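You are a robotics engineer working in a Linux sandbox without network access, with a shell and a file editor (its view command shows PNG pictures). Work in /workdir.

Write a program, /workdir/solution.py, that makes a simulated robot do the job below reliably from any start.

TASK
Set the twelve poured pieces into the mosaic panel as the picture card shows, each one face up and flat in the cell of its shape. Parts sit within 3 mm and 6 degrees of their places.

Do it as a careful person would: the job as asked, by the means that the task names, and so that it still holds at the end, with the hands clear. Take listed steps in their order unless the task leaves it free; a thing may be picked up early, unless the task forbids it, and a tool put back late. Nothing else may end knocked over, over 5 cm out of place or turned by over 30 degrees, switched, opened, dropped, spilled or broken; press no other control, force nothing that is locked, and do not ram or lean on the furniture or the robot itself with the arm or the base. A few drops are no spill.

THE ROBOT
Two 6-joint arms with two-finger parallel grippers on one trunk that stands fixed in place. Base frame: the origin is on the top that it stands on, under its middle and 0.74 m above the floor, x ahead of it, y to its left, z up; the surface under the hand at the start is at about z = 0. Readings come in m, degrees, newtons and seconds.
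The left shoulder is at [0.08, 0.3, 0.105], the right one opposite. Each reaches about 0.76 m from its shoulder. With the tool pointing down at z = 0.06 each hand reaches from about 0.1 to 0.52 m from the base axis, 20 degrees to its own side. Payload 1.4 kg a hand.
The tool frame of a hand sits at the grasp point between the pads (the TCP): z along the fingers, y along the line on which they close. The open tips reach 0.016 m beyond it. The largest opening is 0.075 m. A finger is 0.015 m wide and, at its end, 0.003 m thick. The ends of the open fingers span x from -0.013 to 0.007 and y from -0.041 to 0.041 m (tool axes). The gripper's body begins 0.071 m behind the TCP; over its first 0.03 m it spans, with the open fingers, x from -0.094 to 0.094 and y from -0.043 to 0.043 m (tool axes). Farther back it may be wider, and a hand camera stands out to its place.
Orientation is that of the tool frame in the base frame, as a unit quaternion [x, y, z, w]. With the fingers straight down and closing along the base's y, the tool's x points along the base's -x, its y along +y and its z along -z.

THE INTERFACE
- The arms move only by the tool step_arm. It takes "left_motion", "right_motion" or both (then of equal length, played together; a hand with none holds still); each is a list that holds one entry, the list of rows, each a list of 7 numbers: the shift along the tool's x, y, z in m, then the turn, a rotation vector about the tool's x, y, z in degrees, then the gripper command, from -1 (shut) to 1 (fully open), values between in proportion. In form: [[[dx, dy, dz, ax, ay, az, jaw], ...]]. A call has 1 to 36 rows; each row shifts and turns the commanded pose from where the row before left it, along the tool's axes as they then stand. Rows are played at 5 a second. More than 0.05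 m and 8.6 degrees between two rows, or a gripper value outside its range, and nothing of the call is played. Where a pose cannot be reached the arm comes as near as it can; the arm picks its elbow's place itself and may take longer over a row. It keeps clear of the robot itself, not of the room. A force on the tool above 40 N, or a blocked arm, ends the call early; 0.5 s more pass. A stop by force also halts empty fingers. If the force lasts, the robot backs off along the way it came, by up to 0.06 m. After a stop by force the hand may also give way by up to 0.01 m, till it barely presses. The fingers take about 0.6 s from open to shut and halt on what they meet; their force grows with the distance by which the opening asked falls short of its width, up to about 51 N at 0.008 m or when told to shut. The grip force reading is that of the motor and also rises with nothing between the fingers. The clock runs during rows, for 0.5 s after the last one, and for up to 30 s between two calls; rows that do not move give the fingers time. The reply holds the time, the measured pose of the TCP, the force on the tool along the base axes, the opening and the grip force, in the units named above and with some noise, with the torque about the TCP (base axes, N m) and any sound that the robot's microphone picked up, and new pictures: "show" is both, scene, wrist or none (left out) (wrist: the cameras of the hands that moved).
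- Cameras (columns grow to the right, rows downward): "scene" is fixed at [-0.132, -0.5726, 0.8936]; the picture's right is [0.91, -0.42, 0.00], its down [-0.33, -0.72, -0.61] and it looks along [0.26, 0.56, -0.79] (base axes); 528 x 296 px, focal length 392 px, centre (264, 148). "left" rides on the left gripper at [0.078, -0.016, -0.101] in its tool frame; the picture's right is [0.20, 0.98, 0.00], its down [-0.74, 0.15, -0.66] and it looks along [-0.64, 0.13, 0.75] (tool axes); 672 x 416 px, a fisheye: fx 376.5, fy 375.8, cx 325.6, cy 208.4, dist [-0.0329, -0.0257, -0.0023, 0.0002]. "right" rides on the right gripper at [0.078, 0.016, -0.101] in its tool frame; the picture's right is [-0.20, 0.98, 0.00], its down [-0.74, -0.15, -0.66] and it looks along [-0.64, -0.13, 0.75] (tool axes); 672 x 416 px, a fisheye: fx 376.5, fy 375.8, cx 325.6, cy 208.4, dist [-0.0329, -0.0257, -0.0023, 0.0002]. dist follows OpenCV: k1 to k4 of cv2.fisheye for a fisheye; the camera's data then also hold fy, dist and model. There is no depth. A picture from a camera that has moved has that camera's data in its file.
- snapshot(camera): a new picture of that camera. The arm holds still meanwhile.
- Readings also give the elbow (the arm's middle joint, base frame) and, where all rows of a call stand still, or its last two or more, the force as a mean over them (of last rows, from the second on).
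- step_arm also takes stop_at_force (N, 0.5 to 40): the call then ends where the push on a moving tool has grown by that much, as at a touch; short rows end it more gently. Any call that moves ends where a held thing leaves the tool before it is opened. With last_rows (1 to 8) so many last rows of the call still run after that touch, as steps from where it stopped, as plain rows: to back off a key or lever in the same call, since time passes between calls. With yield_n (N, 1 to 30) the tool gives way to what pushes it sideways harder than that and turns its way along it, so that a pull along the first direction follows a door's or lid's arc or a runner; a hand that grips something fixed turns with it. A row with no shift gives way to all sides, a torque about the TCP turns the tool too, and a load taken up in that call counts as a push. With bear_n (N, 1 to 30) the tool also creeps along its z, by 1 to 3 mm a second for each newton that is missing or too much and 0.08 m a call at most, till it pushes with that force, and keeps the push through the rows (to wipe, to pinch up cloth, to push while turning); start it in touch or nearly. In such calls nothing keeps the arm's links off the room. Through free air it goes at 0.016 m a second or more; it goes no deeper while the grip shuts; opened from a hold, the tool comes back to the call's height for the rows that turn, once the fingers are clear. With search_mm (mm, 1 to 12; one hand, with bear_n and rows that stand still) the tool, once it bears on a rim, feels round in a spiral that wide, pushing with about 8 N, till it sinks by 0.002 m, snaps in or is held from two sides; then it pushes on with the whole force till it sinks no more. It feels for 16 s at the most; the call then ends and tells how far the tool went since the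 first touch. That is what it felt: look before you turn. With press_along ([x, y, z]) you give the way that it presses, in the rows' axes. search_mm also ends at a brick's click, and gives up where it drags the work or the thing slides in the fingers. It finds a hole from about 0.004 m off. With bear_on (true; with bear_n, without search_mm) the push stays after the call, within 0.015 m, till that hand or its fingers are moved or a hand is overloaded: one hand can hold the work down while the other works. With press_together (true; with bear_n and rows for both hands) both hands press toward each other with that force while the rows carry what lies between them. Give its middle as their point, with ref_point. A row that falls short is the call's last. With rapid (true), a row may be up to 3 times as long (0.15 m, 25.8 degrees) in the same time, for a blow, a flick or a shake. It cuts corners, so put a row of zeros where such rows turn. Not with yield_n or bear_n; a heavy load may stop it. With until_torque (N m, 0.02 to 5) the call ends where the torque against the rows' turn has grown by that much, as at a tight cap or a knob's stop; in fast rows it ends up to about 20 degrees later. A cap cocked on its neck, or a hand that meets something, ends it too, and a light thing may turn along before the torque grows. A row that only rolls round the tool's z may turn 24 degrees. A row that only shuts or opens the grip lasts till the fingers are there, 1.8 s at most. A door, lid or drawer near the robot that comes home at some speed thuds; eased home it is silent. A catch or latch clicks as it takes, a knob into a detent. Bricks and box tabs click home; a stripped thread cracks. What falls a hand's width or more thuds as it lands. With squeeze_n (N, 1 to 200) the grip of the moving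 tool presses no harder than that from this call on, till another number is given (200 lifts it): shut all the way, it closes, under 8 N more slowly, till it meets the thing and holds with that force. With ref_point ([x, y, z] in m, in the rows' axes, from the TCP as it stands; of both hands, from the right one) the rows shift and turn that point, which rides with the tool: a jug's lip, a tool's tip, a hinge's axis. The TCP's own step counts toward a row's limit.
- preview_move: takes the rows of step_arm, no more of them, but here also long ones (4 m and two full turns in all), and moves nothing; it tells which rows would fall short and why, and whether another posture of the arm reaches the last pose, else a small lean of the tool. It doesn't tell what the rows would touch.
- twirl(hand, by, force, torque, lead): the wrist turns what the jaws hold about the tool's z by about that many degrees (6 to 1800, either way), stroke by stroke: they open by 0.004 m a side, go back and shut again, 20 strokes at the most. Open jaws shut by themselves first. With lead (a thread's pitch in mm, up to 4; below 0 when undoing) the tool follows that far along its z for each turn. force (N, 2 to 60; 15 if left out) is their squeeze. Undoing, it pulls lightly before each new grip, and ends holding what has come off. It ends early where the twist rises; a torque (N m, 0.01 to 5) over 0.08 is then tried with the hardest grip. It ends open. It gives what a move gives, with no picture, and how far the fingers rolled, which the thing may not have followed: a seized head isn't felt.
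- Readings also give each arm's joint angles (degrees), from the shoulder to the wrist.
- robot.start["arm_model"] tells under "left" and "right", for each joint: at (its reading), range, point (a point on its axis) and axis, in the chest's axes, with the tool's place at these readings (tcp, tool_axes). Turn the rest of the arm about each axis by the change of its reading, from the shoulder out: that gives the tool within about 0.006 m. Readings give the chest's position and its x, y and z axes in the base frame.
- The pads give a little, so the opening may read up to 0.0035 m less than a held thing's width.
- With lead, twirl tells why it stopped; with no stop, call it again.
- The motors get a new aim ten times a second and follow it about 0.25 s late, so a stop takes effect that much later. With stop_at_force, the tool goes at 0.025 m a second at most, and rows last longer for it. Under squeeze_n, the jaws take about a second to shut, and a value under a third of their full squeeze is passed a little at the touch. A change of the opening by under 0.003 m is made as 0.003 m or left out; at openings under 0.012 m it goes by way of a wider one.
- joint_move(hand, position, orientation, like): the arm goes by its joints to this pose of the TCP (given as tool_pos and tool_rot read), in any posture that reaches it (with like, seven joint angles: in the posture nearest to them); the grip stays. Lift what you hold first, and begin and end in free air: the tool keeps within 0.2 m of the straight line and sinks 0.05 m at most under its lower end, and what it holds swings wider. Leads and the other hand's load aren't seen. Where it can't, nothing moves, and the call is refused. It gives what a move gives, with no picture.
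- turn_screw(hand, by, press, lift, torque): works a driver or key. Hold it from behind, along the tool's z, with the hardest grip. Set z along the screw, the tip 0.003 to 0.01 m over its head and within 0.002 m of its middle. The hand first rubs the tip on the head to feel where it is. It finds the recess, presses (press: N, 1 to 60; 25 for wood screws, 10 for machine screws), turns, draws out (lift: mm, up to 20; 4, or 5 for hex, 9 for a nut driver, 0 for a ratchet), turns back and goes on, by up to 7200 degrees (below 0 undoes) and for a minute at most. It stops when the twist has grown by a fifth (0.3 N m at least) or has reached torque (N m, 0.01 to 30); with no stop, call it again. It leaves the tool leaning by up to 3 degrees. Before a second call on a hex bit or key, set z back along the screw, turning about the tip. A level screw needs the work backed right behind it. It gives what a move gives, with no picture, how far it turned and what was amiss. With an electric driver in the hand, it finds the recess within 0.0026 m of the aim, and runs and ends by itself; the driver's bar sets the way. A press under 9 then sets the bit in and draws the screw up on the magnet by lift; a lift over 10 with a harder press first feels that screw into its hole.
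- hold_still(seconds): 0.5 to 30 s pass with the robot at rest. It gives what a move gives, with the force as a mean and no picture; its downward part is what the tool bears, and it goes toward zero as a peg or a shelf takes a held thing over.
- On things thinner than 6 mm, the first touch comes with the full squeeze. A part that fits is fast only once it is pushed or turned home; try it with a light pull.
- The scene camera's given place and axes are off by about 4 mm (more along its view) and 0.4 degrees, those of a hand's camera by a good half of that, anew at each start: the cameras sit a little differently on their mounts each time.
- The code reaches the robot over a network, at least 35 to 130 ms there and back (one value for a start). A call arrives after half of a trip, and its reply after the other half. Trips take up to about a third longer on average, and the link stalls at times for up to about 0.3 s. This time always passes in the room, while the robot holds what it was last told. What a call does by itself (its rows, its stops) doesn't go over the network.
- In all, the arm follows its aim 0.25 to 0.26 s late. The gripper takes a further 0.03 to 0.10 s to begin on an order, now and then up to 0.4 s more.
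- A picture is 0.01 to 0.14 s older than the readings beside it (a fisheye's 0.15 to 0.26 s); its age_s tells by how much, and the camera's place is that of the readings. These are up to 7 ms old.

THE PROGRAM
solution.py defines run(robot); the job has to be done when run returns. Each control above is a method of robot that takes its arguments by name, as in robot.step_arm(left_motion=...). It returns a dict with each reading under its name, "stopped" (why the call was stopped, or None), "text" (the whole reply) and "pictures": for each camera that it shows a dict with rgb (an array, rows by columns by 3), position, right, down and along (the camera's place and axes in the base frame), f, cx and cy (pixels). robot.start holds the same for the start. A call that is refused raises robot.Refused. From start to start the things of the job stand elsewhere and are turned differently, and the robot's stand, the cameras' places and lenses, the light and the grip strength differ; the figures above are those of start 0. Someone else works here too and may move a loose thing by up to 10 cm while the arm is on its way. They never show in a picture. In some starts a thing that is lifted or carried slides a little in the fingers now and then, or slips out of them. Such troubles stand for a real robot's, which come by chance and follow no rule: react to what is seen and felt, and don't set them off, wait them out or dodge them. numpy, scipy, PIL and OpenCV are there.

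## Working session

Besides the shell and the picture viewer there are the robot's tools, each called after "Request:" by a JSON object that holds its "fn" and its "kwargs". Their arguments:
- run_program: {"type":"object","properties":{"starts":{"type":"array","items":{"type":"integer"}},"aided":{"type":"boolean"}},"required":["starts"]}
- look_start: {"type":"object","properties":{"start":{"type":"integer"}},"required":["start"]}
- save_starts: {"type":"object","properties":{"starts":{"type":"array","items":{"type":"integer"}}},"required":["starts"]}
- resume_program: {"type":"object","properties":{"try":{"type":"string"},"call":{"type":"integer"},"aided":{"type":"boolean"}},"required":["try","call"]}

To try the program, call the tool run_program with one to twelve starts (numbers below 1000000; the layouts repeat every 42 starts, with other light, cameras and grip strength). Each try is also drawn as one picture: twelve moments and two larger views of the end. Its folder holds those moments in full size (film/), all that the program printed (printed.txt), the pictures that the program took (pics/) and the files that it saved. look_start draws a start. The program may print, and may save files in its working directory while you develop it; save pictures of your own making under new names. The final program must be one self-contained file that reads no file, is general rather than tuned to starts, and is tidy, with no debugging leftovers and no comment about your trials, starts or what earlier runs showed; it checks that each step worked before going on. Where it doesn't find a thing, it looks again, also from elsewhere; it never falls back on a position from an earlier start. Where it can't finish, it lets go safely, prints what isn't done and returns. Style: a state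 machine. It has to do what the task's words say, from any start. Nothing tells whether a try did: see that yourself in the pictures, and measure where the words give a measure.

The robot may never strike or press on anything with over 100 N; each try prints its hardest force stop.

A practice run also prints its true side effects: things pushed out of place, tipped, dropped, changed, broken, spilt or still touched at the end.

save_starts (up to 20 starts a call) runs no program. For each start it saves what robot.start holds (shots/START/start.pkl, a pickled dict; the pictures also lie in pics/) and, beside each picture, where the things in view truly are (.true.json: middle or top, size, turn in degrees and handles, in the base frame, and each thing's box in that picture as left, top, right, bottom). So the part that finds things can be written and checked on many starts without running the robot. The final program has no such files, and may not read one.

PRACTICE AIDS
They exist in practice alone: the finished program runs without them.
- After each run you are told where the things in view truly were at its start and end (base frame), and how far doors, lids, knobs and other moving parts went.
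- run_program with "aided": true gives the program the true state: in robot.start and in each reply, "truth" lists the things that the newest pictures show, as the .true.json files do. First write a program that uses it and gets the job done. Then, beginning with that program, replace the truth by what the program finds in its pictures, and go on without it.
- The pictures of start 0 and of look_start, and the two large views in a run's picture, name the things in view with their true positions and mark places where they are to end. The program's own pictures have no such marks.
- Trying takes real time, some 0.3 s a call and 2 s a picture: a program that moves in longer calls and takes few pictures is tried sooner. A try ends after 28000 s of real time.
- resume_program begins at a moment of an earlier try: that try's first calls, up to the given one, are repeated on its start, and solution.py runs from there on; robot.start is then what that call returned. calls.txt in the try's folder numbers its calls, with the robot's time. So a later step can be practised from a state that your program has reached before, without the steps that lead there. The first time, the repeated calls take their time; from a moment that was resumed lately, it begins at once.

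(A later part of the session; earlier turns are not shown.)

```bash
cd /workdir; cat src/f_world.py
```

```text
# ---------------------------------------------------------------- following the things by sight

def piece_outline(view, piece, bodies=(), rest=np.eye(4)):
    """The outline of a piece's paint and of its bare back, in the level frame of one of its rests."""
    edges = SHAPES[piece].solid.edges @ rest[:3, :3].T + np.eye(4, 1) * rest[:3, 3]
    ranks = np.where(SHAPES[piece].solid.edges[:, 2:, 2] < -0.99, 1, 2)

    def outline(frame):
        left, right = (ranks * (((view.eye(frame) - edges[:, :1]) * edges[:, 2:]).sum(2) > 0)).T
        keep = left > right
        keep[keep] = view.shows(moved(frame, edges[keep, 0]), bodies)
        return edges[keep, :2], np.where(left[keep] == 2, VIVID, BARE)
    return outline


def lid_outline(view, piece, bodies):
    """The outline of a piece's face, which is all that shows of it among its neighbours."""
    def outline(frame):
        edges = contour(SHAPES[piece].lid.edges, view.eye(frame))
        edges = edges[view.shows(moved(frame, edges[:, 0]), bodies)]
        return edges, np.full(len(edges), LIT)
    return outline


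def panel_outline(view, seats, bodies):
    """The outlines of the ribs, the board and the faces of the seated pieces, given as (shape, pose) pairs."""
    def outline(frame):
        eye = view.eye(frame)
        board = contour(BOARD_SOLID.edges, eye)
        parts = [(contour(RIB_EDGES, eye), GOLD), (board[~RIB_FIELD_SOLID.hides(eye, board[:, 0])], DARK)]
        parts += [(contour(shape.lid.edges, view.eye(frame @ seat)) @ seat[:3, :3].T + np.eye(2, 1) * seat[:3, 3], LIT)
                  for shape, seat in seats]
        edges = np.concatenate([part for part, _ in parts])
        kinds = np.concatenate([np.full(len(part), kind) for part, kind in parts])
        shown = view.shows(moved(frame, edges[:, 0]), bodies + [(shape.core, frame @ seat) for shape, seat in seats])
        return edges[shown], kinds[shown]
    return outline


def card_outline(view, bodies):
    """The gold lines of the card's picture."""
    def outline(frame):
        edges = CARD_EDGES[view.shows(moved(frame, CARD_EDGES[:, 0]), bodies)]
        return edges, np.full(len(edges), GOLD)
    return outline


def finger_outline(view):
    edges = finger_contour(view.opening)

    def outline(frame):
        shown = view.frames(view.pixels(moved(frame, edges[:, 0])))
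        return edges[shown], np.full(shown.sum(), DARK)
    return outline


def best_fit(view, outline, guess, doubt, enough=0.8):
    """Fits an outline from ever farther starts round a guess, till one fit is good enough."""
    gap = length(view.eye(guess)) / 18
    span = min(3, int(2 * np.sqrt(doubt[0, 0] + doubt[1, 1]) / gap))
    best = None
    for x, y in sorted(itertools.product(range(-span, span + 1), repeat=2), key=lambda start: np.hypot(*start)):
        fit = Fit(view, outline, guess, doubt, (14, 9, 5, 3, 2), guess @ shift(x * gap, y * gap))
        if best is None or fit.merit() > best.merit():
            best = fit
        if best.merit() > enough:
            break
    return best


def calibrate(views):
    """Corrects the place of a camera on its hand by the open fingers in its views."""
    fits = [Fit(view, finger_outline(view), np.eye(4), doubt_of(2.5, 3, 0.25, 0.25), (14, 9, 5, 3, 2)) for view in views]
    best = max(fits, key=Fit.merit)
    if best.support > 0.75:
        views[0].arm.camera = inverse(best.pose) @ views[0].arm.camera
    note("camera", views[0].arm.hand, views[0].arm.camera, [fit.support for fit in fits], best.pose[:3, 3])  #D
    return best.support > 0.75


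class Load:
    """A piece in the fingers. Its marbling tells whether it has slid since the last look."""

    SLIDES = [shift(x * MM, 0, TIP + z * MM) @ pose(about_y(tilt * DEG)) @ shift(z=-TIP)
              for x in np.arange(-8, 8.1, 0.8) for z in range(-2, 8, 2) for tilt in range(-20, 21, 5)]

    def __init__(self, piece, in_hand):
        self.piece, self.in_hand = piece, in_hand
        self.points = self.marbling = None

    def remember(self, view, in_hand):
        points = at_height(SHAPES[self.piece].outline.fill(1.5 * MM, 2.5 * MM), THICKNESS)
        self.in_hand, self.points = in_hand, points[view.shows(moved(in_hand, points))]
        self.marbling = view.pattern(moved(in_hand, self.points)) if view.eye(in_hand)[2] > 0.03 else None

    def match(self, view, in_hand):
        return view.pattern(moved(in_hand, self.points)) @ self.marbling

    def measure(self, view):
        """Finds the piece by its outline alone; False if it doesn't show."""
        outline = piece_outline(view, self.piece)
        fit = best_fit(view, outline, self.in_hand, doubt_of(2, 1.5, 1.2, 6))
        if fit.support < 0.85:
            slid = best_fit(view, outline, self.in_hand, doubt_of(5, 4, 12, 12))
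            fit = slid if slid.support > fit.support + 0.12 else fit
        note("fit", view, "held", fit)  #D
        if fit.support > 0.75:
            self.remember(view, fit.pose)
        return fit.support > 0.75

    def follow(self, view):
        """Keeps the pose in the hand unless another suits both outline and marbling clearly better."""
        if self.marbling is None:
            return self.measure(view)
        outline = piece_outline(view, self.piece)
        still = Fit(view, outline, self.in_hand, doubt_of(0.02, 0.02, 0.02, 0.02), (2,))
        unmoved = self.match(view, self.in_hand)
        options = [(still.support + unmoved + 0.12, still)]
        if unmoved < 0.95:
            starts = sorted((slide @ self.in_hand for slide in self.SLIDES), key=lambda start: -self.match(view, start))
            fits = [Fit(view, outline, start, doubt_of(1, 1, 2, 2), (5, 3, 2)) for start in starts[:5]]
            fits.append(best_fit(view, outline, self.in_hand, doubt_of(4, 3, 10, 8)))
            options += [(fit.support + self.match(view, fit.pose), fit) for fit in fits if self.match(view, fit.pose) > unmoved]
        score, best = max(options, key=lambda option: option[0])
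        note("fit", view, "held", best)  #D
        if best is not still or score < 1.4: say("  slid %.2f -> %.2f" % (options[0][0], score), step_between(self.in_hand, best.pose) / UNITS)  #D
        if score < 1.15:
            return self.measure(view)
        self.remember(view, self.in_hand if best is still else best.pose)
        return True


class World:
    """What the cameras have made out: the panel, the pieces on and off it, and what is in the way.

    A piece is held, loose in one of its rests on the table, seated in its cell, askew on or against
    something, or missing. The offset of a loose piece is its rest, that of the others their pose in
    the panel's frame. Of the missing ones, those that fell may lie anyhow.
    """

    def __init__(self):
        self.belief = Belief()
        self.seated, self.askew, self.confirmed, self.fallen = set(), set(), set(), set()
        self.offsets = collections.defaultdict(lambda: np.eye(4))
        self.load = None
        self.bottles = []
        self.free_room = np.ones(TABLE.shape[:2], np.float32)

    def loose(self):
        return self.belief.known & PIECES

    def located(self):
        return self.loose() | self.seated | self.askew

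    def held(self):
        return {self.load.piece} if self.load else set()

    def missing(self):
        return PIECES - self.located() - self.held() | {PANEL, CARD} - self.belief.known

    def forget(self, thing):
        for kind in (self.belief.known, self.seated, self.askew, self.confirmed, self.fallen):
            kind.discard(thing)
        self.offsets.pop(thing, None)

    def lose(self, piece, place):
        """Notes that a piece has gone astray near a place."""
        self.belief.enter(piece, place)
        self.forget(piece)
        self.fallen.add(piece)

    def lies_on_table(self, piece, place):
        """Whether a piece at a pose is about in one of its rests, with nothing else under it."""
        shape = SHAPES[piece]
        level = place @ inverse(shape.rests[shape.rest_nearest(place)])
        core = moved(place, at_height(shape.outline.inset(4 * MM).rim(4 * MM), THICKNESS / 2))
        return tilt_of(level) < 11 * DEG and not self.heights(core, piece).any()

    def put(self, piece, place, doubt=0.006):
        """Takes a piece to be at a pose."""
        self.forget(piece)
        rest = SHAPES[piece].rests[SHAPES[piece].rest_nearest(place)]
        if self.lies_on_table(piece, place) or PANEL in self.missing():
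            self.belief.enter(piece, place @ inverse(rest), doubt)
            self.offsets[piece] = rest
        else:
            self.askew.add(piece)
            self.offsets[piece] = inverse(self.place(PANEL)) @ place

    def place(self, thing):
        return self.belief.place(PANEL if thing in self.seated | self.askew else thing) @ self.offsets[thing]

    def rest(self, piece):
        return SHAPES[piece].rest_nearest(self.place(piece))

    def tool(self, posture):
        """The true pose of the tool of an arm, or of a view."""
        return self.belief.tool(posture.side, posture.joints)

    def heights(self, points, but=None):
        """How high the table, or what lies on it, is at points."""
        local = moved(inverse(self.place(PANEL)), points)
        on_rib = np.abs(np.min([shape.cell.outside(local) for shape in SHAPES], 0)) < 1.3 * MM
        panel = np.where(on_rib, RIB_TOP, FLOOR * (BOARD.outside(local) < 0)) * (PANEL in self.belief.known)
        return np.max([panel] + [SHAPES[piece].solid.top(self.place(piece), points) for piece in self.located() - {but}], 0)

    def ceiling(self):
        """The height that no piece reaches beyond."""
        tops = [moved(self.place(piece), SHAPES[piece].solid.corners)[:, 2].max() for piece in self.located()]
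        return max([0.06 if self.fallen else FLOOR + THICKNESS] + tops)

    def bodies(self, view, things):
        """Those of some things that can hide something in a view, and the held piece, as it sees them."""
        to_tool = inverse(self.tool(view))
        bodies = [(SHAPES[piece].solid, to_tool @ self.place(piece)) for piece in things & PIECES]
        bodies = [(solid, frame) for solid, frame in bodies if view.frames(view.pixels(frame[:3, 3]), -80)]
        bodies += [(solid, to_tool @ self.place(thing)) for thing, solid in ((PANEL, BOARD_SOLID), (CARD, CARD_SOLID))
                   if thing in things & self.belief.known]
        return bodies + [(SHAPES[piece].solid, self.load.in_hand) for piece in self.held()]

    def outline(self, view, thing):
        """The outline of the panel, the card or a loose piece."""
        if thing == PANEL:
            seats = [(SHAPES[piece], self.offsets[piece]) for piece in self.seated]
            return panel_outline(view, seats, self.bodies(view, self.located() - self.seated))
        if thing == CARD:
            return card_outline(view, self.bodies(view, set()))
        return piece_outline(view, thing, self.bodies(view, self.located() - {thing} | {PANEL}), self.offsets[thing])

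    def track(self, view, thing):
        """Looks for a thing where it is expected: True if it is there, None if it is out of sight."""
        if thing in self.askew:
            return self.track_askew(view, thing)
        outline, guess = self.outline(view, thing), inverse(self.tool(view)) @ self.belief.place(thing)
        if len(outline(guess)[0]) < (50 if thing in PIECES else 120) or not (thing == CARD or view.looks_down_on(guess)):
            return None
        fit = best_fit(view, outline, guess, 4 * self.belief.doubt(view.side, thing) + (thing == CARD) * Belief.CARD_FIT_DOUBT)
        note("fit", view, thing, fit)  #D
        if thing in PIECES and likeness(view, thing, fit.pose @ self.offsets[thing]) < 0.45:
            return False
        return fit.merit() > 0.62 and self.belief.update(view.side, thing, fit.pose, fit.information)

    def track_askew(self, view, piece):
        shape, places = SHAPES[piece], [self.place(piece)]
        if self.near_seat(piece):
            places += [self.place(PANEL) @ shape.seat @ perch for perch in shape.perches]
        fit = max((self.fit_astray(view, piece, place) for place in places), key=Fit.merit)
        if fit.merit() > 0.65:
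            self.put(piece, self.tool(view) @ fit.pose)
        return fit.merit() > 0.65

    def near_seat(self, piece):
        off = step_between(SHAPES[piece].seat, self.offsets[piece])
        return piece in self.askew and length(off[:2]) < 0.012 and length(off[3:]) < 25 * DEG

    def fit_astray(self, view, piece, place):
        """Fits a piece that lies anyhow; the fit has no support if its colours are wrong or it can't lie so."""
        shape, bodies = SHAPES[piece], self.bodies(view, self.located() - {piece} | {PANEL})
        among_others = place[2, 2] > 0.8 and place[2, 3] > FLOOR
        outline = (lid_outline if among_others else piece_outline)(view, piece, bodies)
        fit = best_fit(view, outline, inverse(self.tool(view)) @ place, doubt_of(3, 3, 5, 5), 0.85)
        points = moved(self.tool(view) @ fit.pose, shape.solid.edges[:, 0] * (0.9, 0.9, 1))
        gap = (points[:, 2] - self.heights(points, piece)).min()
        note("fit", view, ("askew", piece, gap, likeness(view, piece, fit.pose, bodies)), fit)  #D
        fit.support *= -9 * MM < gap < 5 * MM and likeness(view, piece, fit.pose, bodies) > 0.55
        return fit

    def confirm(self, view, piece):
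        """Whether a piece shows flat in its cell, and not rather perched on a rib."""
        shape, to_panel = SHAPES[piece], inverse(self.place(PANEL)) @ self.tool(view)
        seat = inverse(to_panel) @ shape.seat
        outline = lid_outline(view, piece, self.bodies(view, self.located() - {piece}))
        if len(outline(seat)[0]) < 0.65 * len(shape.outline.rim(2.9 * MM)):
            return False
        fit = Fit(view, outline, seat, doubt_of(0.5, 0.15, 0.2, 0.8), (4, 3, 2))
        note("fit", view, ("seat", piece), fit)  #D
        if fit.support < 0.75 or likeness(view, piece, fit.pose) < 0.45:
            return False
        for perch in shape.perches if fit.support < 0.92 else []:
            rival = Fit(view, outline, seat @ perch, doubt_of(1.2, 0.7, 2, 2), (7, 5, 3, 2))
            if rival.support > fit.support and shape.misfit(to_panel @ rival.pose)[1] > 4 * MM:
                return False
        self.forget(piece)
        self.offsets[piece] = levelled(to_panel @ fit.pose, FLOOR)
        self.seated.add(piece)
        self.confirmed.add(piece)
        return True

    def adopt(self, view, thing, guesses):
        """Takes the panel or the card to stand at the best of some places, if its outline bears that out."""
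        fit = max((best_fit(view, self.outline(view, thing), inverse(self.tool(view)) @ place, doubt_of(9, 6, 3, 6))
                   for place in guesses), key=Fit.merit)
        note("fit", view, ("find", thing), fit)  #D
        found = self.tool(view) @ fit.pose
        sure = fit.support > 0.72 and fit.count > 200 and abs(found[2, 3]) < 0.03 and tilt_of(found) < 10 * DEG
        if sure:
            self.belief.enter(thing, found, 0.006)
        return sure

    def find_panel(self, views):
        """Seeks the panel anywhere on the table that the views look down on."""
        guesses = [(score, view, place) for view in views for score, place in panel_guesses(view, inverse(self.tool(view)))
                   if view.looks_down_on(inverse(self.tool(view)) @ place)]
        return any(self.adopt(view, PANEL, [place, place @ lying(0, 0, np.pi)])
                   for _, view, place in sorted(guesses, key=lambda guess: -guess[0])[:8])

    def find_card(self, views):
        place = card_guess([(view, inverse(self.tool(view))) for view in views])
        return any(self.adopt(view, CARD, [place]) for view in views)

    def find_pieces(self, views):
        """Spots the pieces that lie face up, and takes up those that were missing or have been moved."""
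        sought = self.missing() | {piece for piece in self.loose() if self.rest(piece) == FACE_UP}
        sightings = []
        for view in views:
            to_tool = inverse(self.tool(view))
            bodies = self.bodies(view, self.located() - sought | {CARD})
            for piece, place in itertools.chain(*piece_guesses(view, to_tool, bodies)):
                if piece in sought and (piece not in self.loose() or length((place - self.place(piece))[:2, 3]) < 0.15):
                    fit = Fit(view, piece_outline(view, piece, bodies), to_tool @ place, doubt_of(6, 6, 3, 8), (12, 8, 5, 3, 2))
                    quality = fit.support * likeness(view, piece, fit.pose, bodies) * ramp(fit.count, -150, 100)
                    if quality > 0.68:
                        note("fit", view, ("spot", piece), fit)  #D
                        sightings.append((quality - 0.2 * length(view.eye(fit.pose)), piece, view, self.tool(view) @ fit.pose))
        taken = {}
        for _, piece, view, place in sorted(sightings, key=lambda sighting: -sighting[0]):
            if piece in taken or any(length((place - other)[:2, 3]) < 0.035 for other in taken.values()):
                continue
            change = step_between(self.place(piece), place)
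            if self.lies_on_table(piece, place):
                taken[piece] = place
                if piece not in self.loose() or length(change[:2]) > 0.012 or length(change[3:]) > 12 * DEG:
                    self.put(piece, place)
            elif piece in self.fallen and self.find_fallen([view], piece, place[:2, 3]):
                taken[piece] = place

    def find_fallen(self, views, piece, middle):
        """Seeks a piece in any pose round a point, in all of some views at once."""
        maps = [Leftovers(view, inverse(self.tool(view)), middle, self.place(PANEL), self.bodies(view, self.seated),
                          self.bodies(view, self.located() - self.seated | {CARD})) for view in views]
        options = []
        for rating, place in fallen_guesses(maps, piece, middle, self.heights)[:3]:
            fits = [(self.fit_astray(view, piece, place), view) for view in views]
            fit, view = max(fits, key=lambda pair: pair[0].merit() - length(pair[1].eye(pair[0].pose)))
            say("  guess %.2f" % rating, SHAPES[piece].rest_nearest(place), place[:3, 3] * 1000, [round(float(fit.merit()), 2) for fit, _ in fits])  #D
            if rating > 0.1 and fit.merit() > 0.65:
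                options.append((rating + fit.merit(), self.tool(view) @ fit.pose))
        if options:
            self.put(piece, max(options, key=lambda option: option[0])[1])
        return bool(options)

    def take_in(self, views):
        """Brings everything up to date that some views show, and tells which things were seen."""
        def track_all(things):
            outcomes = collections.defaultdict(set)
            for view in views:
                self.belief.arm_at(view.side, view.joints)
                for thing in things:
                    outcomes[self.track(view, thing)].add(thing)
            return outcomes

        seen = set()
        for thing, find in ((PANEL, self.find_panel), (CARD, self.find_card)):
            outcomes = track_all(self.belief.known & {thing})
            if not outcomes[True] and not outcomes[None] - outcomes[False] and find(views):
                outcomes = track_all([thing])
            seen |= outcomes[True]
        if PANEL in seen:
            seen |= {piece for piece in self.fallen | self.askew if self.confirm(views[-1], piece)}
        sought = {piece: self.place(piece) for piece in self.fallen}
        self.find_pieces(views)
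        seen |= track_all(self.loose() | self.askew)[True]
        for piece in sought.keys() - seen:
            self.lose(piece, sought[piece])
        return seen

    def find_obstacles(self, views):
        looks = [(view, inverse(self.tool(view))) for view in views]
        self.bottles, clutter = find_bottles(looks, self.place(CARD)), find_clutter(looks)
        for thing in self.belief.known - {CARD}:
            outline = BOARD if thing == PANEL else SHAPES[thing].outline
            clutter &= outline.outside(moved(inverse(self.place(thing)), at_height(TABLE, 0))) > 0.022
        clutter = cv2.morphologyEx(clutter.astype(np.uint8), cv2.MORPH_OPEN, np.ones((3, 3), np.uint8))
        self.free_room = cv2.distanceTransform(1 - clutter, cv2.DIST_L2, 3) * np.float32(GRID)
        note("obstacles", self.place(CARD), self.bottles, clutter)  #D

    def clutter_room(self, points):
        """How far points of the table are from low things that are no part of the job."""
        cells = np.round((points[..., :2] - TABLE[0, 0]) / GRID).astype(int).clip(0, np.array(TABLE.shape[:2]) - 1)
        return self.free_room[cells[..., 0], cells[..., 1]]
```

```bash
cd /workdir; cat src/g_plan.py
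```

```text
# ---------------------------------------------------------------- planning

TRAVEL, PRESS, SHOVE = 50 * MM, 4 * MM, 60 * MM
SLIGHT, SHALLOW, DEEP = 4.5 * MM, 6.5 * MM, 11 * MM
FINGER_FACE = np.array([(x, 0, z) for z in np.arange(0, 16.1, 1)
                        for x in np.linspace(-7.2 - 0.3 * (16 - z), 5.3, 9)]) * MM
FINGERTIPS = np.array([(x, y, 16) for x in (-7.2, 5.3) for y in (-3.2, 3.2)]) * MM
# Balls that the robot keeps off its own body: x, y (on the left hand), z and radius (mm, tool axes).
GUARD_BALLS = np.array([(81, -18, -149, 31), *((-28, y, -83, 56) for y in (-20, 20)),
                        *((-5, y, -27, 26) for y in (-41, 41))]) * MM
PLINTH = np.array([0.032, 0.09, 0.077])
# Up to this x, what is on the table are the robot's own flat mounting plates.
PLATES_END = 0.15


@functools.cache
def hand_balls(gap_mm):
    """Balls that cover the hand at an opening: x, y, z and radius; the last three are the camera."""
    return np.array([*((x, y, -86, 17) for x in (-80, -45, -10) for y in (-29, 29)),
                     *((x, y * (gap_mm / 2 + 9), -55, 15) for x in (-55, -30, -5) for y in (-1, 1)),
                     *((-15, y * (gap_mm / 2 + 1), -22, 12) for y in (-1, 1)),
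                     *((-44, 0, z, 34) for z in (-120, -160, -200)),
                     (30, 0, -110, 28), (78, 0, -101, 30), (80, 0, -140, 28)]) * MM


def body_room(side, shoulder, elbow, tool):
    """How far a hand is from its own upper arm, from the other one and from both their plinths."""
    centres = moved(tool, GUARD_BALLS[:, :3] * (1, side, 1))
    along = np.clip((centres - shoulder) @ (elbow - shoulder) / UPPER_ARM ** 2, 0, 1)
    gaps = [length(centres - shoulder - along[:, None] * (elbow - shoulder)) - 0.04,
            length(centres[:, :2] - arm_base(-side)[:2]) - 0.045,
            length((np.abs(np.abs(centres) - arm_base(1) * (1, 1, 0)) - PLINTH).clip(0))]
    return (np.min(gaps, axis=0) - GUARD_BALLS[:, 3]).min()


def pinches(outline):
    """Ways to pinch an outline: (cost, whether a pad lies flush on a side, frame, width).

    The frame lies midway between the pads and has the tool's axes.
    """
    rim = outline.rim(0.25 * MM)
    flush = [(normal, True) for normal in outline.normals]
    askew = [(about_z(angle)[:2, 0], False) for angle in np.arange(0, 180, 12) * DEG]
    ways = []
    for closing, on_side in flush + askew:
        sideways = np.array([-closing[1], closing[0]])
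        along, across = rim @ closing, rim @ sideways
        side = across[along > along.max() - 0.02 * MM]
        options = []
        for offset in np.arange(-12, 13) * MM:
            core, pad = (along[np.abs(across - offset) < half] for half in (2 * MM, 7 * MM))
            slants = np.array([pad.max() - core.max(), core.min() - pad.min()]) / (5 * MM)
            if slants.max() < 0.3 and np.ptp(core) < OPEN - 9 * MM and (
                    not on_side or side.min() + 5 * MM < offset < side.max() - 5 * MM):
                cost = 4 * slants.sum() + (offset / (11 * MM)) ** 2 + (0 if on_side else 1)
                options.append((cost, offset, (core.max() + core.min()) / 2, np.ptp(core)))
        if options:
            cost, offset, middle, width = min(options)
            yaw = np.arctan2(-closing[0], closing[1])
            ways += [(cost, on_side, lying(*(offset * sideways + middle * closing), yaw + flip) @ pose(DOWN), width)
                     for flip in (0, np.pi)]
    return ways


class Grasp:
    """The tool's pose in a piece's frame, leaning about the closing line, its tips at a depth."""

    rest = FACE_UP

    def __init__(self, pinch, lean, depth):
        cost, _, frame, self.width = pinch
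        face = FINGER_FACE @ about_y(lean).T
        face = face[face[:, 2] > face[:, 2].max() - depth]
        self.tool = frame @ pose(about_y(lean), (-face[:, 0].mean(), 0, depth - THICKNESS - face[:, 2].max()))
        self.cost = cost + (lean / (14 * DEG)) ** 2 + 3 * (depth < SHALLOW)
        self.gap = min(OPEN, self.width + 16 * MM)


class Touch:
    """The tool's pose in a piece's frame, its shut fingers on the face and leaning toward a bearing."""

    gap, rest = 0, FACE_UP

    def __init__(self, bearing, lean, spin):
        rotation = about_z(bearing) @ about_y(-lean) @ about_z(spin) @ DOWN
        tips = FINGERTIPS @ rotation.T
        lowest = tips[tips[:, 2] < tips[:, 2].min() + 0.3 * MM].mean(0)
        self.tool = pose(rotation, about_z(bearing) @ (-12 * MM * (lean > 30 * DEG), 0, THICKNESS) - lowest)
        self.cost = (lean / (35 * DEG)) ** 2


PINCHES = [pinches(shape.outline) for shape in SHAPES]
FINE_GRASPS = [[Grasp(pinch, lean * DEG, SHALLOW) for pinch in ways if pinch[1] for lean in (0, -10, 10, -20)]
               for ways in PINCHES]
FIRM_GRASPS = [[Grasp(pinch, lean * DEG, DEEP) for pinch in ways for lean in (0, -15, 15, -25, 25, -33, 33, -40)]
               for ways in PINCHES]
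LIGHT_GRASPS = [[Grasp(pinch, lean * DEG, depth) for pinch in ways for lean in (0, -15, 15, -30, 30) for depth in (SLIGHT, SHALLOW, DEEP)]
                for ways in PINCHES]
TOUCHES = [Touch(bearing, lean * DEG, spin * DEG) for bearing in np.arange(36) * 10 * DEG
           for lean, spin in ((0, 0), (20, 0), (33, 0), *itertools.product((40, 46, 52), range(-90, 91, 30)))]


def altered(way, tool, rest):
    """A copy of a grasp or a touch, with another pose of the tool and another rest to leave the piece in."""
    way = copy.copy(way)
    way.tool, way.rest = tool, rest
    return way


@functools.cache
def from_behind(way, rest=FACE_DOWN):
    return altered(way, pose(np.diag([1, 1, -1]), (0, 0, THICKNESS)) @ way.tool @ np.diag([1, -1, 1, 1]), rest)


@functools.cache
def turning_grasps(piece):
    """Grasps from behind that lean so far that the piece can be stood on a side."""
    def clears_table(grasp, rest):
        balls = hand_balls(round(grasp.gap / MM))
        return (moved(SHAPES[piece].rests[rest] @ grasp.tool, balls[:, :3])[:, 2] - balls[:, 3]).min() > 7 * MM

    grasps = [from_behind(Grasp(pinch, lean * DEG, DEEP - MM), rest) for pinch in PINCHES[piece]
              for lean in (-41, -36, 36, 41) for rest in range(2, len(SHAPES[piece].rests))]
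    return cheapest(grasp for grasp in grasps if clears_table(grasp, FACE_DOWN) and clears_table(grasp, grasp.rest))


@functools.cache
def shoves(piece, rest):
    """Touches that begin in the air before the face of a piece that stands on a side."""
    level = SHAPES[piece].rests[rest]
    start = shift(SHOVE * 0.6, 0, 0.85 * SHAPES[piece].solid.top(level, np.zeros(3)) + PRESS - THICKNESS)
    return [altered(touch, inverse(level) @ start @ touch.tool, rest) for touch in TOUCHES]


Plan = collections.namedtuple("Plan", "cost piece side grasp spot")


def cheapest(plans):
    return sorted((plan for plan in plans if plan.cost < np.inf), key=lambda plan: plan.cost)


class Planner:
    """Rates postures and finds ways between them that keep clear of what stands about.

    A plan takes a piece, by a grasp or a touch, to a spot or, where that is None, into its cell.
    """

    def __init__(self, world):
        self.world = world
        self.barred = collections.defaultdict(set)

    def bar(self, plan):
        self.barred[plan.piece].add((plan.side, plan.grasp))

    def table_room(self, points, but=None):
        """How far points are, in plan view, from the panel, the pieces and where pieces went astray."""
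        world, points = self.world, at_height(points[..., :2], THICKNESS / 2)
        gaps = [BOARD.outside(moved(inverse(world.place(PANEL)), points))]
        for piece in (world.loose() | world.askew | world.fallen) - {but}:
            place = world.place(piece)
            away = length(points[..., :2] - place[:2, 3])
            if piece not in world.loose():
                gaps.append(away - 0.035)
            elif away.min() < 0.12:
                gaps.append(SHAPES[piece].solid.outside(moved(inverse(place), points)))
        return np.min(gaps, axis=0)

    def free_room(self, points, piece):
        """How far points of the table are from everything but a piece."""
        return np.minimum(self.table_room(points, piece), self.world.clutter_room(points))

    def clearance(self, side, joints, gap):
        """The least room round the hand and the forearm."""
        (shoulder, elbow, bend, wrist), tool = skeleton(side, joints)
        balls = hand_balls(round(gap / MM))
        centres = np.concatenate([moved(self.world.belief.tool(side, joints), balls[:, :3]), [elbow, (elbow + bend) / 2, bend, wrist]])
        radii = np.r_[balls[:, 3], [0.04] * 4]
        floor = np.full(len(centres), 0.004)
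        low = centres[:, 2] - radii < 0.06
        if low.any():
            clutter_height = np.where((centres[low, 0] > PLATES_END) & (radii[low] > 0.013), 0.04, 0.01)
            floor[low] += np.maximum(0.016 * (self.table_room(centres[low]) < radii[low]),
                                     clutter_height * (self.world.clutter_room(centres[low]) < radii[low]))
        posts = [((0, 0), 0.045, 0.1)] + [(middle, BOTTLE_RADIUS + 10 * MM, BOTTLE_HEIGHT) for middle in self.world.bottles]
        gaps = [np.maximum(length(centres[:, :2] - middle) - radius, centres[:, 2] - top) for middle, radius, top in posts]
        if CARD in self.world.belief.known:
            gaps.append(CARD_SOLID.outside(moved(inverse(self.world.place(CARD)), centres)) - 4 * MM)
        return min((np.min([centres[:, 2] - floor, *gaps], axis=0) - radii).min(),
                   body_room(side, shoulder, elbow, tool) - 5 * MM)

    def rate(self, side, tool, gap):
        """What it costs to work at a pose and to rise from it; infinite where that can't be."""
        joints = [self.world.belief.joints(side, raised(tool, by)) for by in (0, max(0.02, TRAVEL + 0.02 - tool[2, 3]))]
        spare = min(map(slack, joints))
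        room = min(self.clearance(side, posture, gap) for posture in joints) if spare > 3 * DEG else -1
        if room < 0:
            return np.inf
        return 3 * ramp(-spare, -16 * DEG, -3 * DEG) ** 2 + 4 * ramp(-room, -0.02, 0) ** 2

    def pick_cost(self, side, piece, grasp, place):
        """The cost of having the fingers round or on a piece at a place."""
        tool = place @ grasp.tool
        cost = np.inf if (side, grasp) in self.barred[piece] else self.rate(side, tool, grasp.gap)
        if cost == np.inf or isinstance(grasp, Touch):
            return cost
        tips = moved(tool, np.array([(x, way * y, TIP) for x in (-0.009, 0, 0.006) for way in (-1, 1)
                                     for y in (grasp.width / 2 + 2 * MM, grasp.gap / 2 + 3 * MM)]))
        if piece in self.world.askew and np.allclose(place, self.world.place(piece)):
            room = (tips[:, 2] - self.world.heights(tips, piece)).min()
            return cost + 6 * ramp(-room, -4 * MM, 0) ** 2 if room > 0 else np.inf
        return (cost + 8 * ramp(-self.table_room(tips, piece).min(), -0.01, 0.002) ** 2
                + 2.5 * ramp(-self.world.clutter_room(tips).min(), -0.02, 0))

    def picks(self, piece, grasps, place):
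        """The best few ways for either hand to get hold of a piece at a place."""
        picks = cheapest(Plan(0.5 * grasp.cost + self.pick_cost(side, piece, grasp, place), piece, side, grasp, None)
                         for grasp in grasps for side in SIDES.values())
        return cheapest(plan for side in SIDES.values() for plan in [pick for pick in picks if pick.side == side][:4])

    def leading_to(self, spot, picks, extra=0.0):
        """Those of some picks with which the piece can be left at a spot, as plans."""
        return cheapest(pick._replace(cost=pick.cost + self.pick_cost(pick.side, pick.piece, pick.grasp, spot) + extra, spot=spot)
                        for pick in picks)

    def set_costs(self, piece):
        """Plans with the cost of setting a piece; it is least with the camera facing the panel's middle."""
        plans = []
        for side, grasp in itertools.product(SIDES.values(), FINE_GRASPS[piece]):
            tool = SHAPES[piece].seat @ grasp.tool
            facing_out = ramp(-tool[:2, 0] @ tool[:2, 3], -0.03, 0.08)
            cost = grasp.cost + self.rate(side, self.world.place(PANEL) @ tool, grasp.gap) + 1.5 * facing_out
            plans.append(Plan(cost, piece, side, grasp, None))
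        return cheapest(plans)

    def transfers(self, piece):
        """Plans that take a piece right into its cell, if it lies face up and nothing covers that."""
        world, shape = self.world, SHAPES[piece]
        cell = moved(world.place(PANEL) @ shape.seat, at_height(shape.outline.fill(5 * MM, 2 * MM), 0))
        if world.rest(piece) != FACE_UP or world.heights(cell, piece).max() > RIB_TOP:
            return []
        return cheapest(plan._replace(cost=plan.cost + self.pick_cost(plan.side, piece, plan.grasp, world.place(piece)))
                        for plan in self.set_costs(piece))

    def free_spots(self, piece):
        """Free places on the table within easy reach, each with a cost for the want of room."""
        points = at_height(lattice(np.arange(0.14, 0.47, 0.02), np.arange(-0.4, 0.41, 0.02)).reshape(-1, 2), 0)
        room = self.free_room(points, piece)
        spots = []
        for k in np.argsort(-room):
            if room[k] > 0.043 and all(length(points[k, :2] - other) > 0.055 for _, other in spots):
                spots.append((3 * ramp(-room[k], -0.07, -0.043), points[k, :2]))
        return spots

    def lay_downs(self, piece, picks, start):
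        """Plans that lay a piece, held in one of some ways, where it can be taken better."""
        turnings = [Plan(25, piece, side, grasp, None) for side in SIDES.values() for grasp in turning_grasps(piece)[:12]]
        onward, plans = {FACE_UP: self.set_costs(piece)[:8], FACE_DOWN: turnings}, []
        for rest, (crowding, point), yaw in itertools.product({pick.grasp.rest for pick in picks}, self.free_spots(piece), YAWS[::4]):
            spot = lying(*point, yaw) @ SHAPES[piece].rests[rest]
            way = length(point - start[:2, 3]) + length(point - self.world.place(PANEL)[:2, 3])
            for first in self.leading_to(spot, [pick for pick in picks if pick.grasp.rest == rest], crowding + 2 * way + 2)[:1]:
                then = 3 * crowding if rest not in onward else min(
                    [20 + 25 * rest + 30 * way] + [plan.cost + self.pick_cost(plan.side, piece, plan.grasp, spot) for plan in onward[rest]])
                plans.append(first._replace(cost=first.cost + then))
        return cheapest(plans)

    def relocations(self, piece):
        """Plans that lay a piece elsewhere; one that is face down is stood on a side, and from there tipped over."""
        place, rest = self.world.place(piece), self.world.rest(piece)
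        grasps = (LIGHT_GRASPS if piece in self.world.askew else FIRM_GRASPS)[piece]
        if rest == FACE_UP:
            return self.lay_downs(piece, self.picks(piece, grasps, place), place)
        if rest == FACE_DOWN:
            return (self.lay_downs(piece, self.picks(piece, turning_grasps(piece), place), place)
                    or self.lay_downs(piece, self.picks(piece, map(from_behind, grasps), place), place))
        way = shift(*-SHOVE * unit(place[:2, 2]))
        return self.leading_to(way @ place, self.picks(piece, shoves(piece, rest), place))

    def drags(self, piece):
        """Plans that slide a piece under the fingertips to where it can be taken."""
        place, rest, plans = self.world.place(piece), self.world.rest(piece), []
        touches, grasps = ([from_behind(way) if rest == FACE_DOWN else way for way in ways] for ways in (TOUCHES, FIRM_GRASPS[piece][::3]))
        touches = self.picks(piece, touches, place)
        for yaw in YAWS[::3] if touches and rest <= FACE_DOWN else []:
            spot = shift(*about_z(yaw)[:2, 0] * (0.025 if piece in self.world.askew else 0.08)) @ place
            room = self.free_room(spread(place[:3, 3], spot[:3, 3], 0.01)[3:], piece).min() if piece in self.world.loose() else 1
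            for first in self.leading_to(spot, touches, 10 + 45 * rest + 15 * ramp(-room, -0.04, -0.015))[:1]:
                then = min([20] + [pick.cost for pick in self.picks(piece, grasps, spot)])
                plans.append(first._replace(cost=first.cost + then))
        return cheapest(plans)

    def rubs(self, piece):
        """Plans that slide a piece home which rests on the ribs round its cell."""
        return self.leading_to(self.world.place(PANEL) @ SHAPES[piece].seat, self.picks(piece, TOUCHES, self.world.place(piece)))

    def route(self, side, start, end, gap):
        """Postures along a level way from one to another, drawn in or raised if need be."""
        def tucked(joints, radius, rise):
            tool = tool_at(side, joints)
            out = tool[:2, 3] - arm_base(side)[:2]
            return joints_for(side, shift(*(unit(out) * (radius - length(out))), rise) @ tool)

        def leg(a, b):
            count = int(np.abs(b - a).max() / (7.5 * DEG)) + 1
            low, high = tool_at(side, a)[2, 3], tool_at(side, b)[2, 3]
            for part in np.arange(1, count + 1) / count:
                between = a + (b - a) * part
                tool = tool_at(side, between)
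                level = joints_for(side, raised(tool, max(0, low + (high - low) * part - tool[2, 3])))
                yield level if slack(level) > 2.5 * DEG else between

        def spare_room(joints):
            """The room beyond what is wanted, which is less only near a tight end of the way."""
            if slack(joints) < min(2 * DEG, slack(start), slack(end)) - 0.1 * DEG:
                return -1
            here = tool_at(side, joints)[:3, 3]
            return self.clearance(side, joints, gap) - min(0.035, *(room + 0.2 * length(here - at) for room, at in ends))

        ends = [(self.clearance(side, joints, gap), tool_at(side, joints)[:3, 3]) for joints in (start, end)]
        ways = []
        for radius, rise in ((None, 0), (0.38, 0), (0.3, 0), (0.24, 0.04), (0.24, 0.12)):
            stops = [start, *([tucked(start, radius, rise), tucked(end, radius, rise)] if radius else []), end]
            way = [joints for a, b in zip(stops, stops[1:]) for joints in leg(a, b)]
            ways.append((min(map(spare_room, way)), way))
            if ways[-1][0] > -4 * MM:
                break
        return max(ways, key=lambda option: option[0])[1]
```

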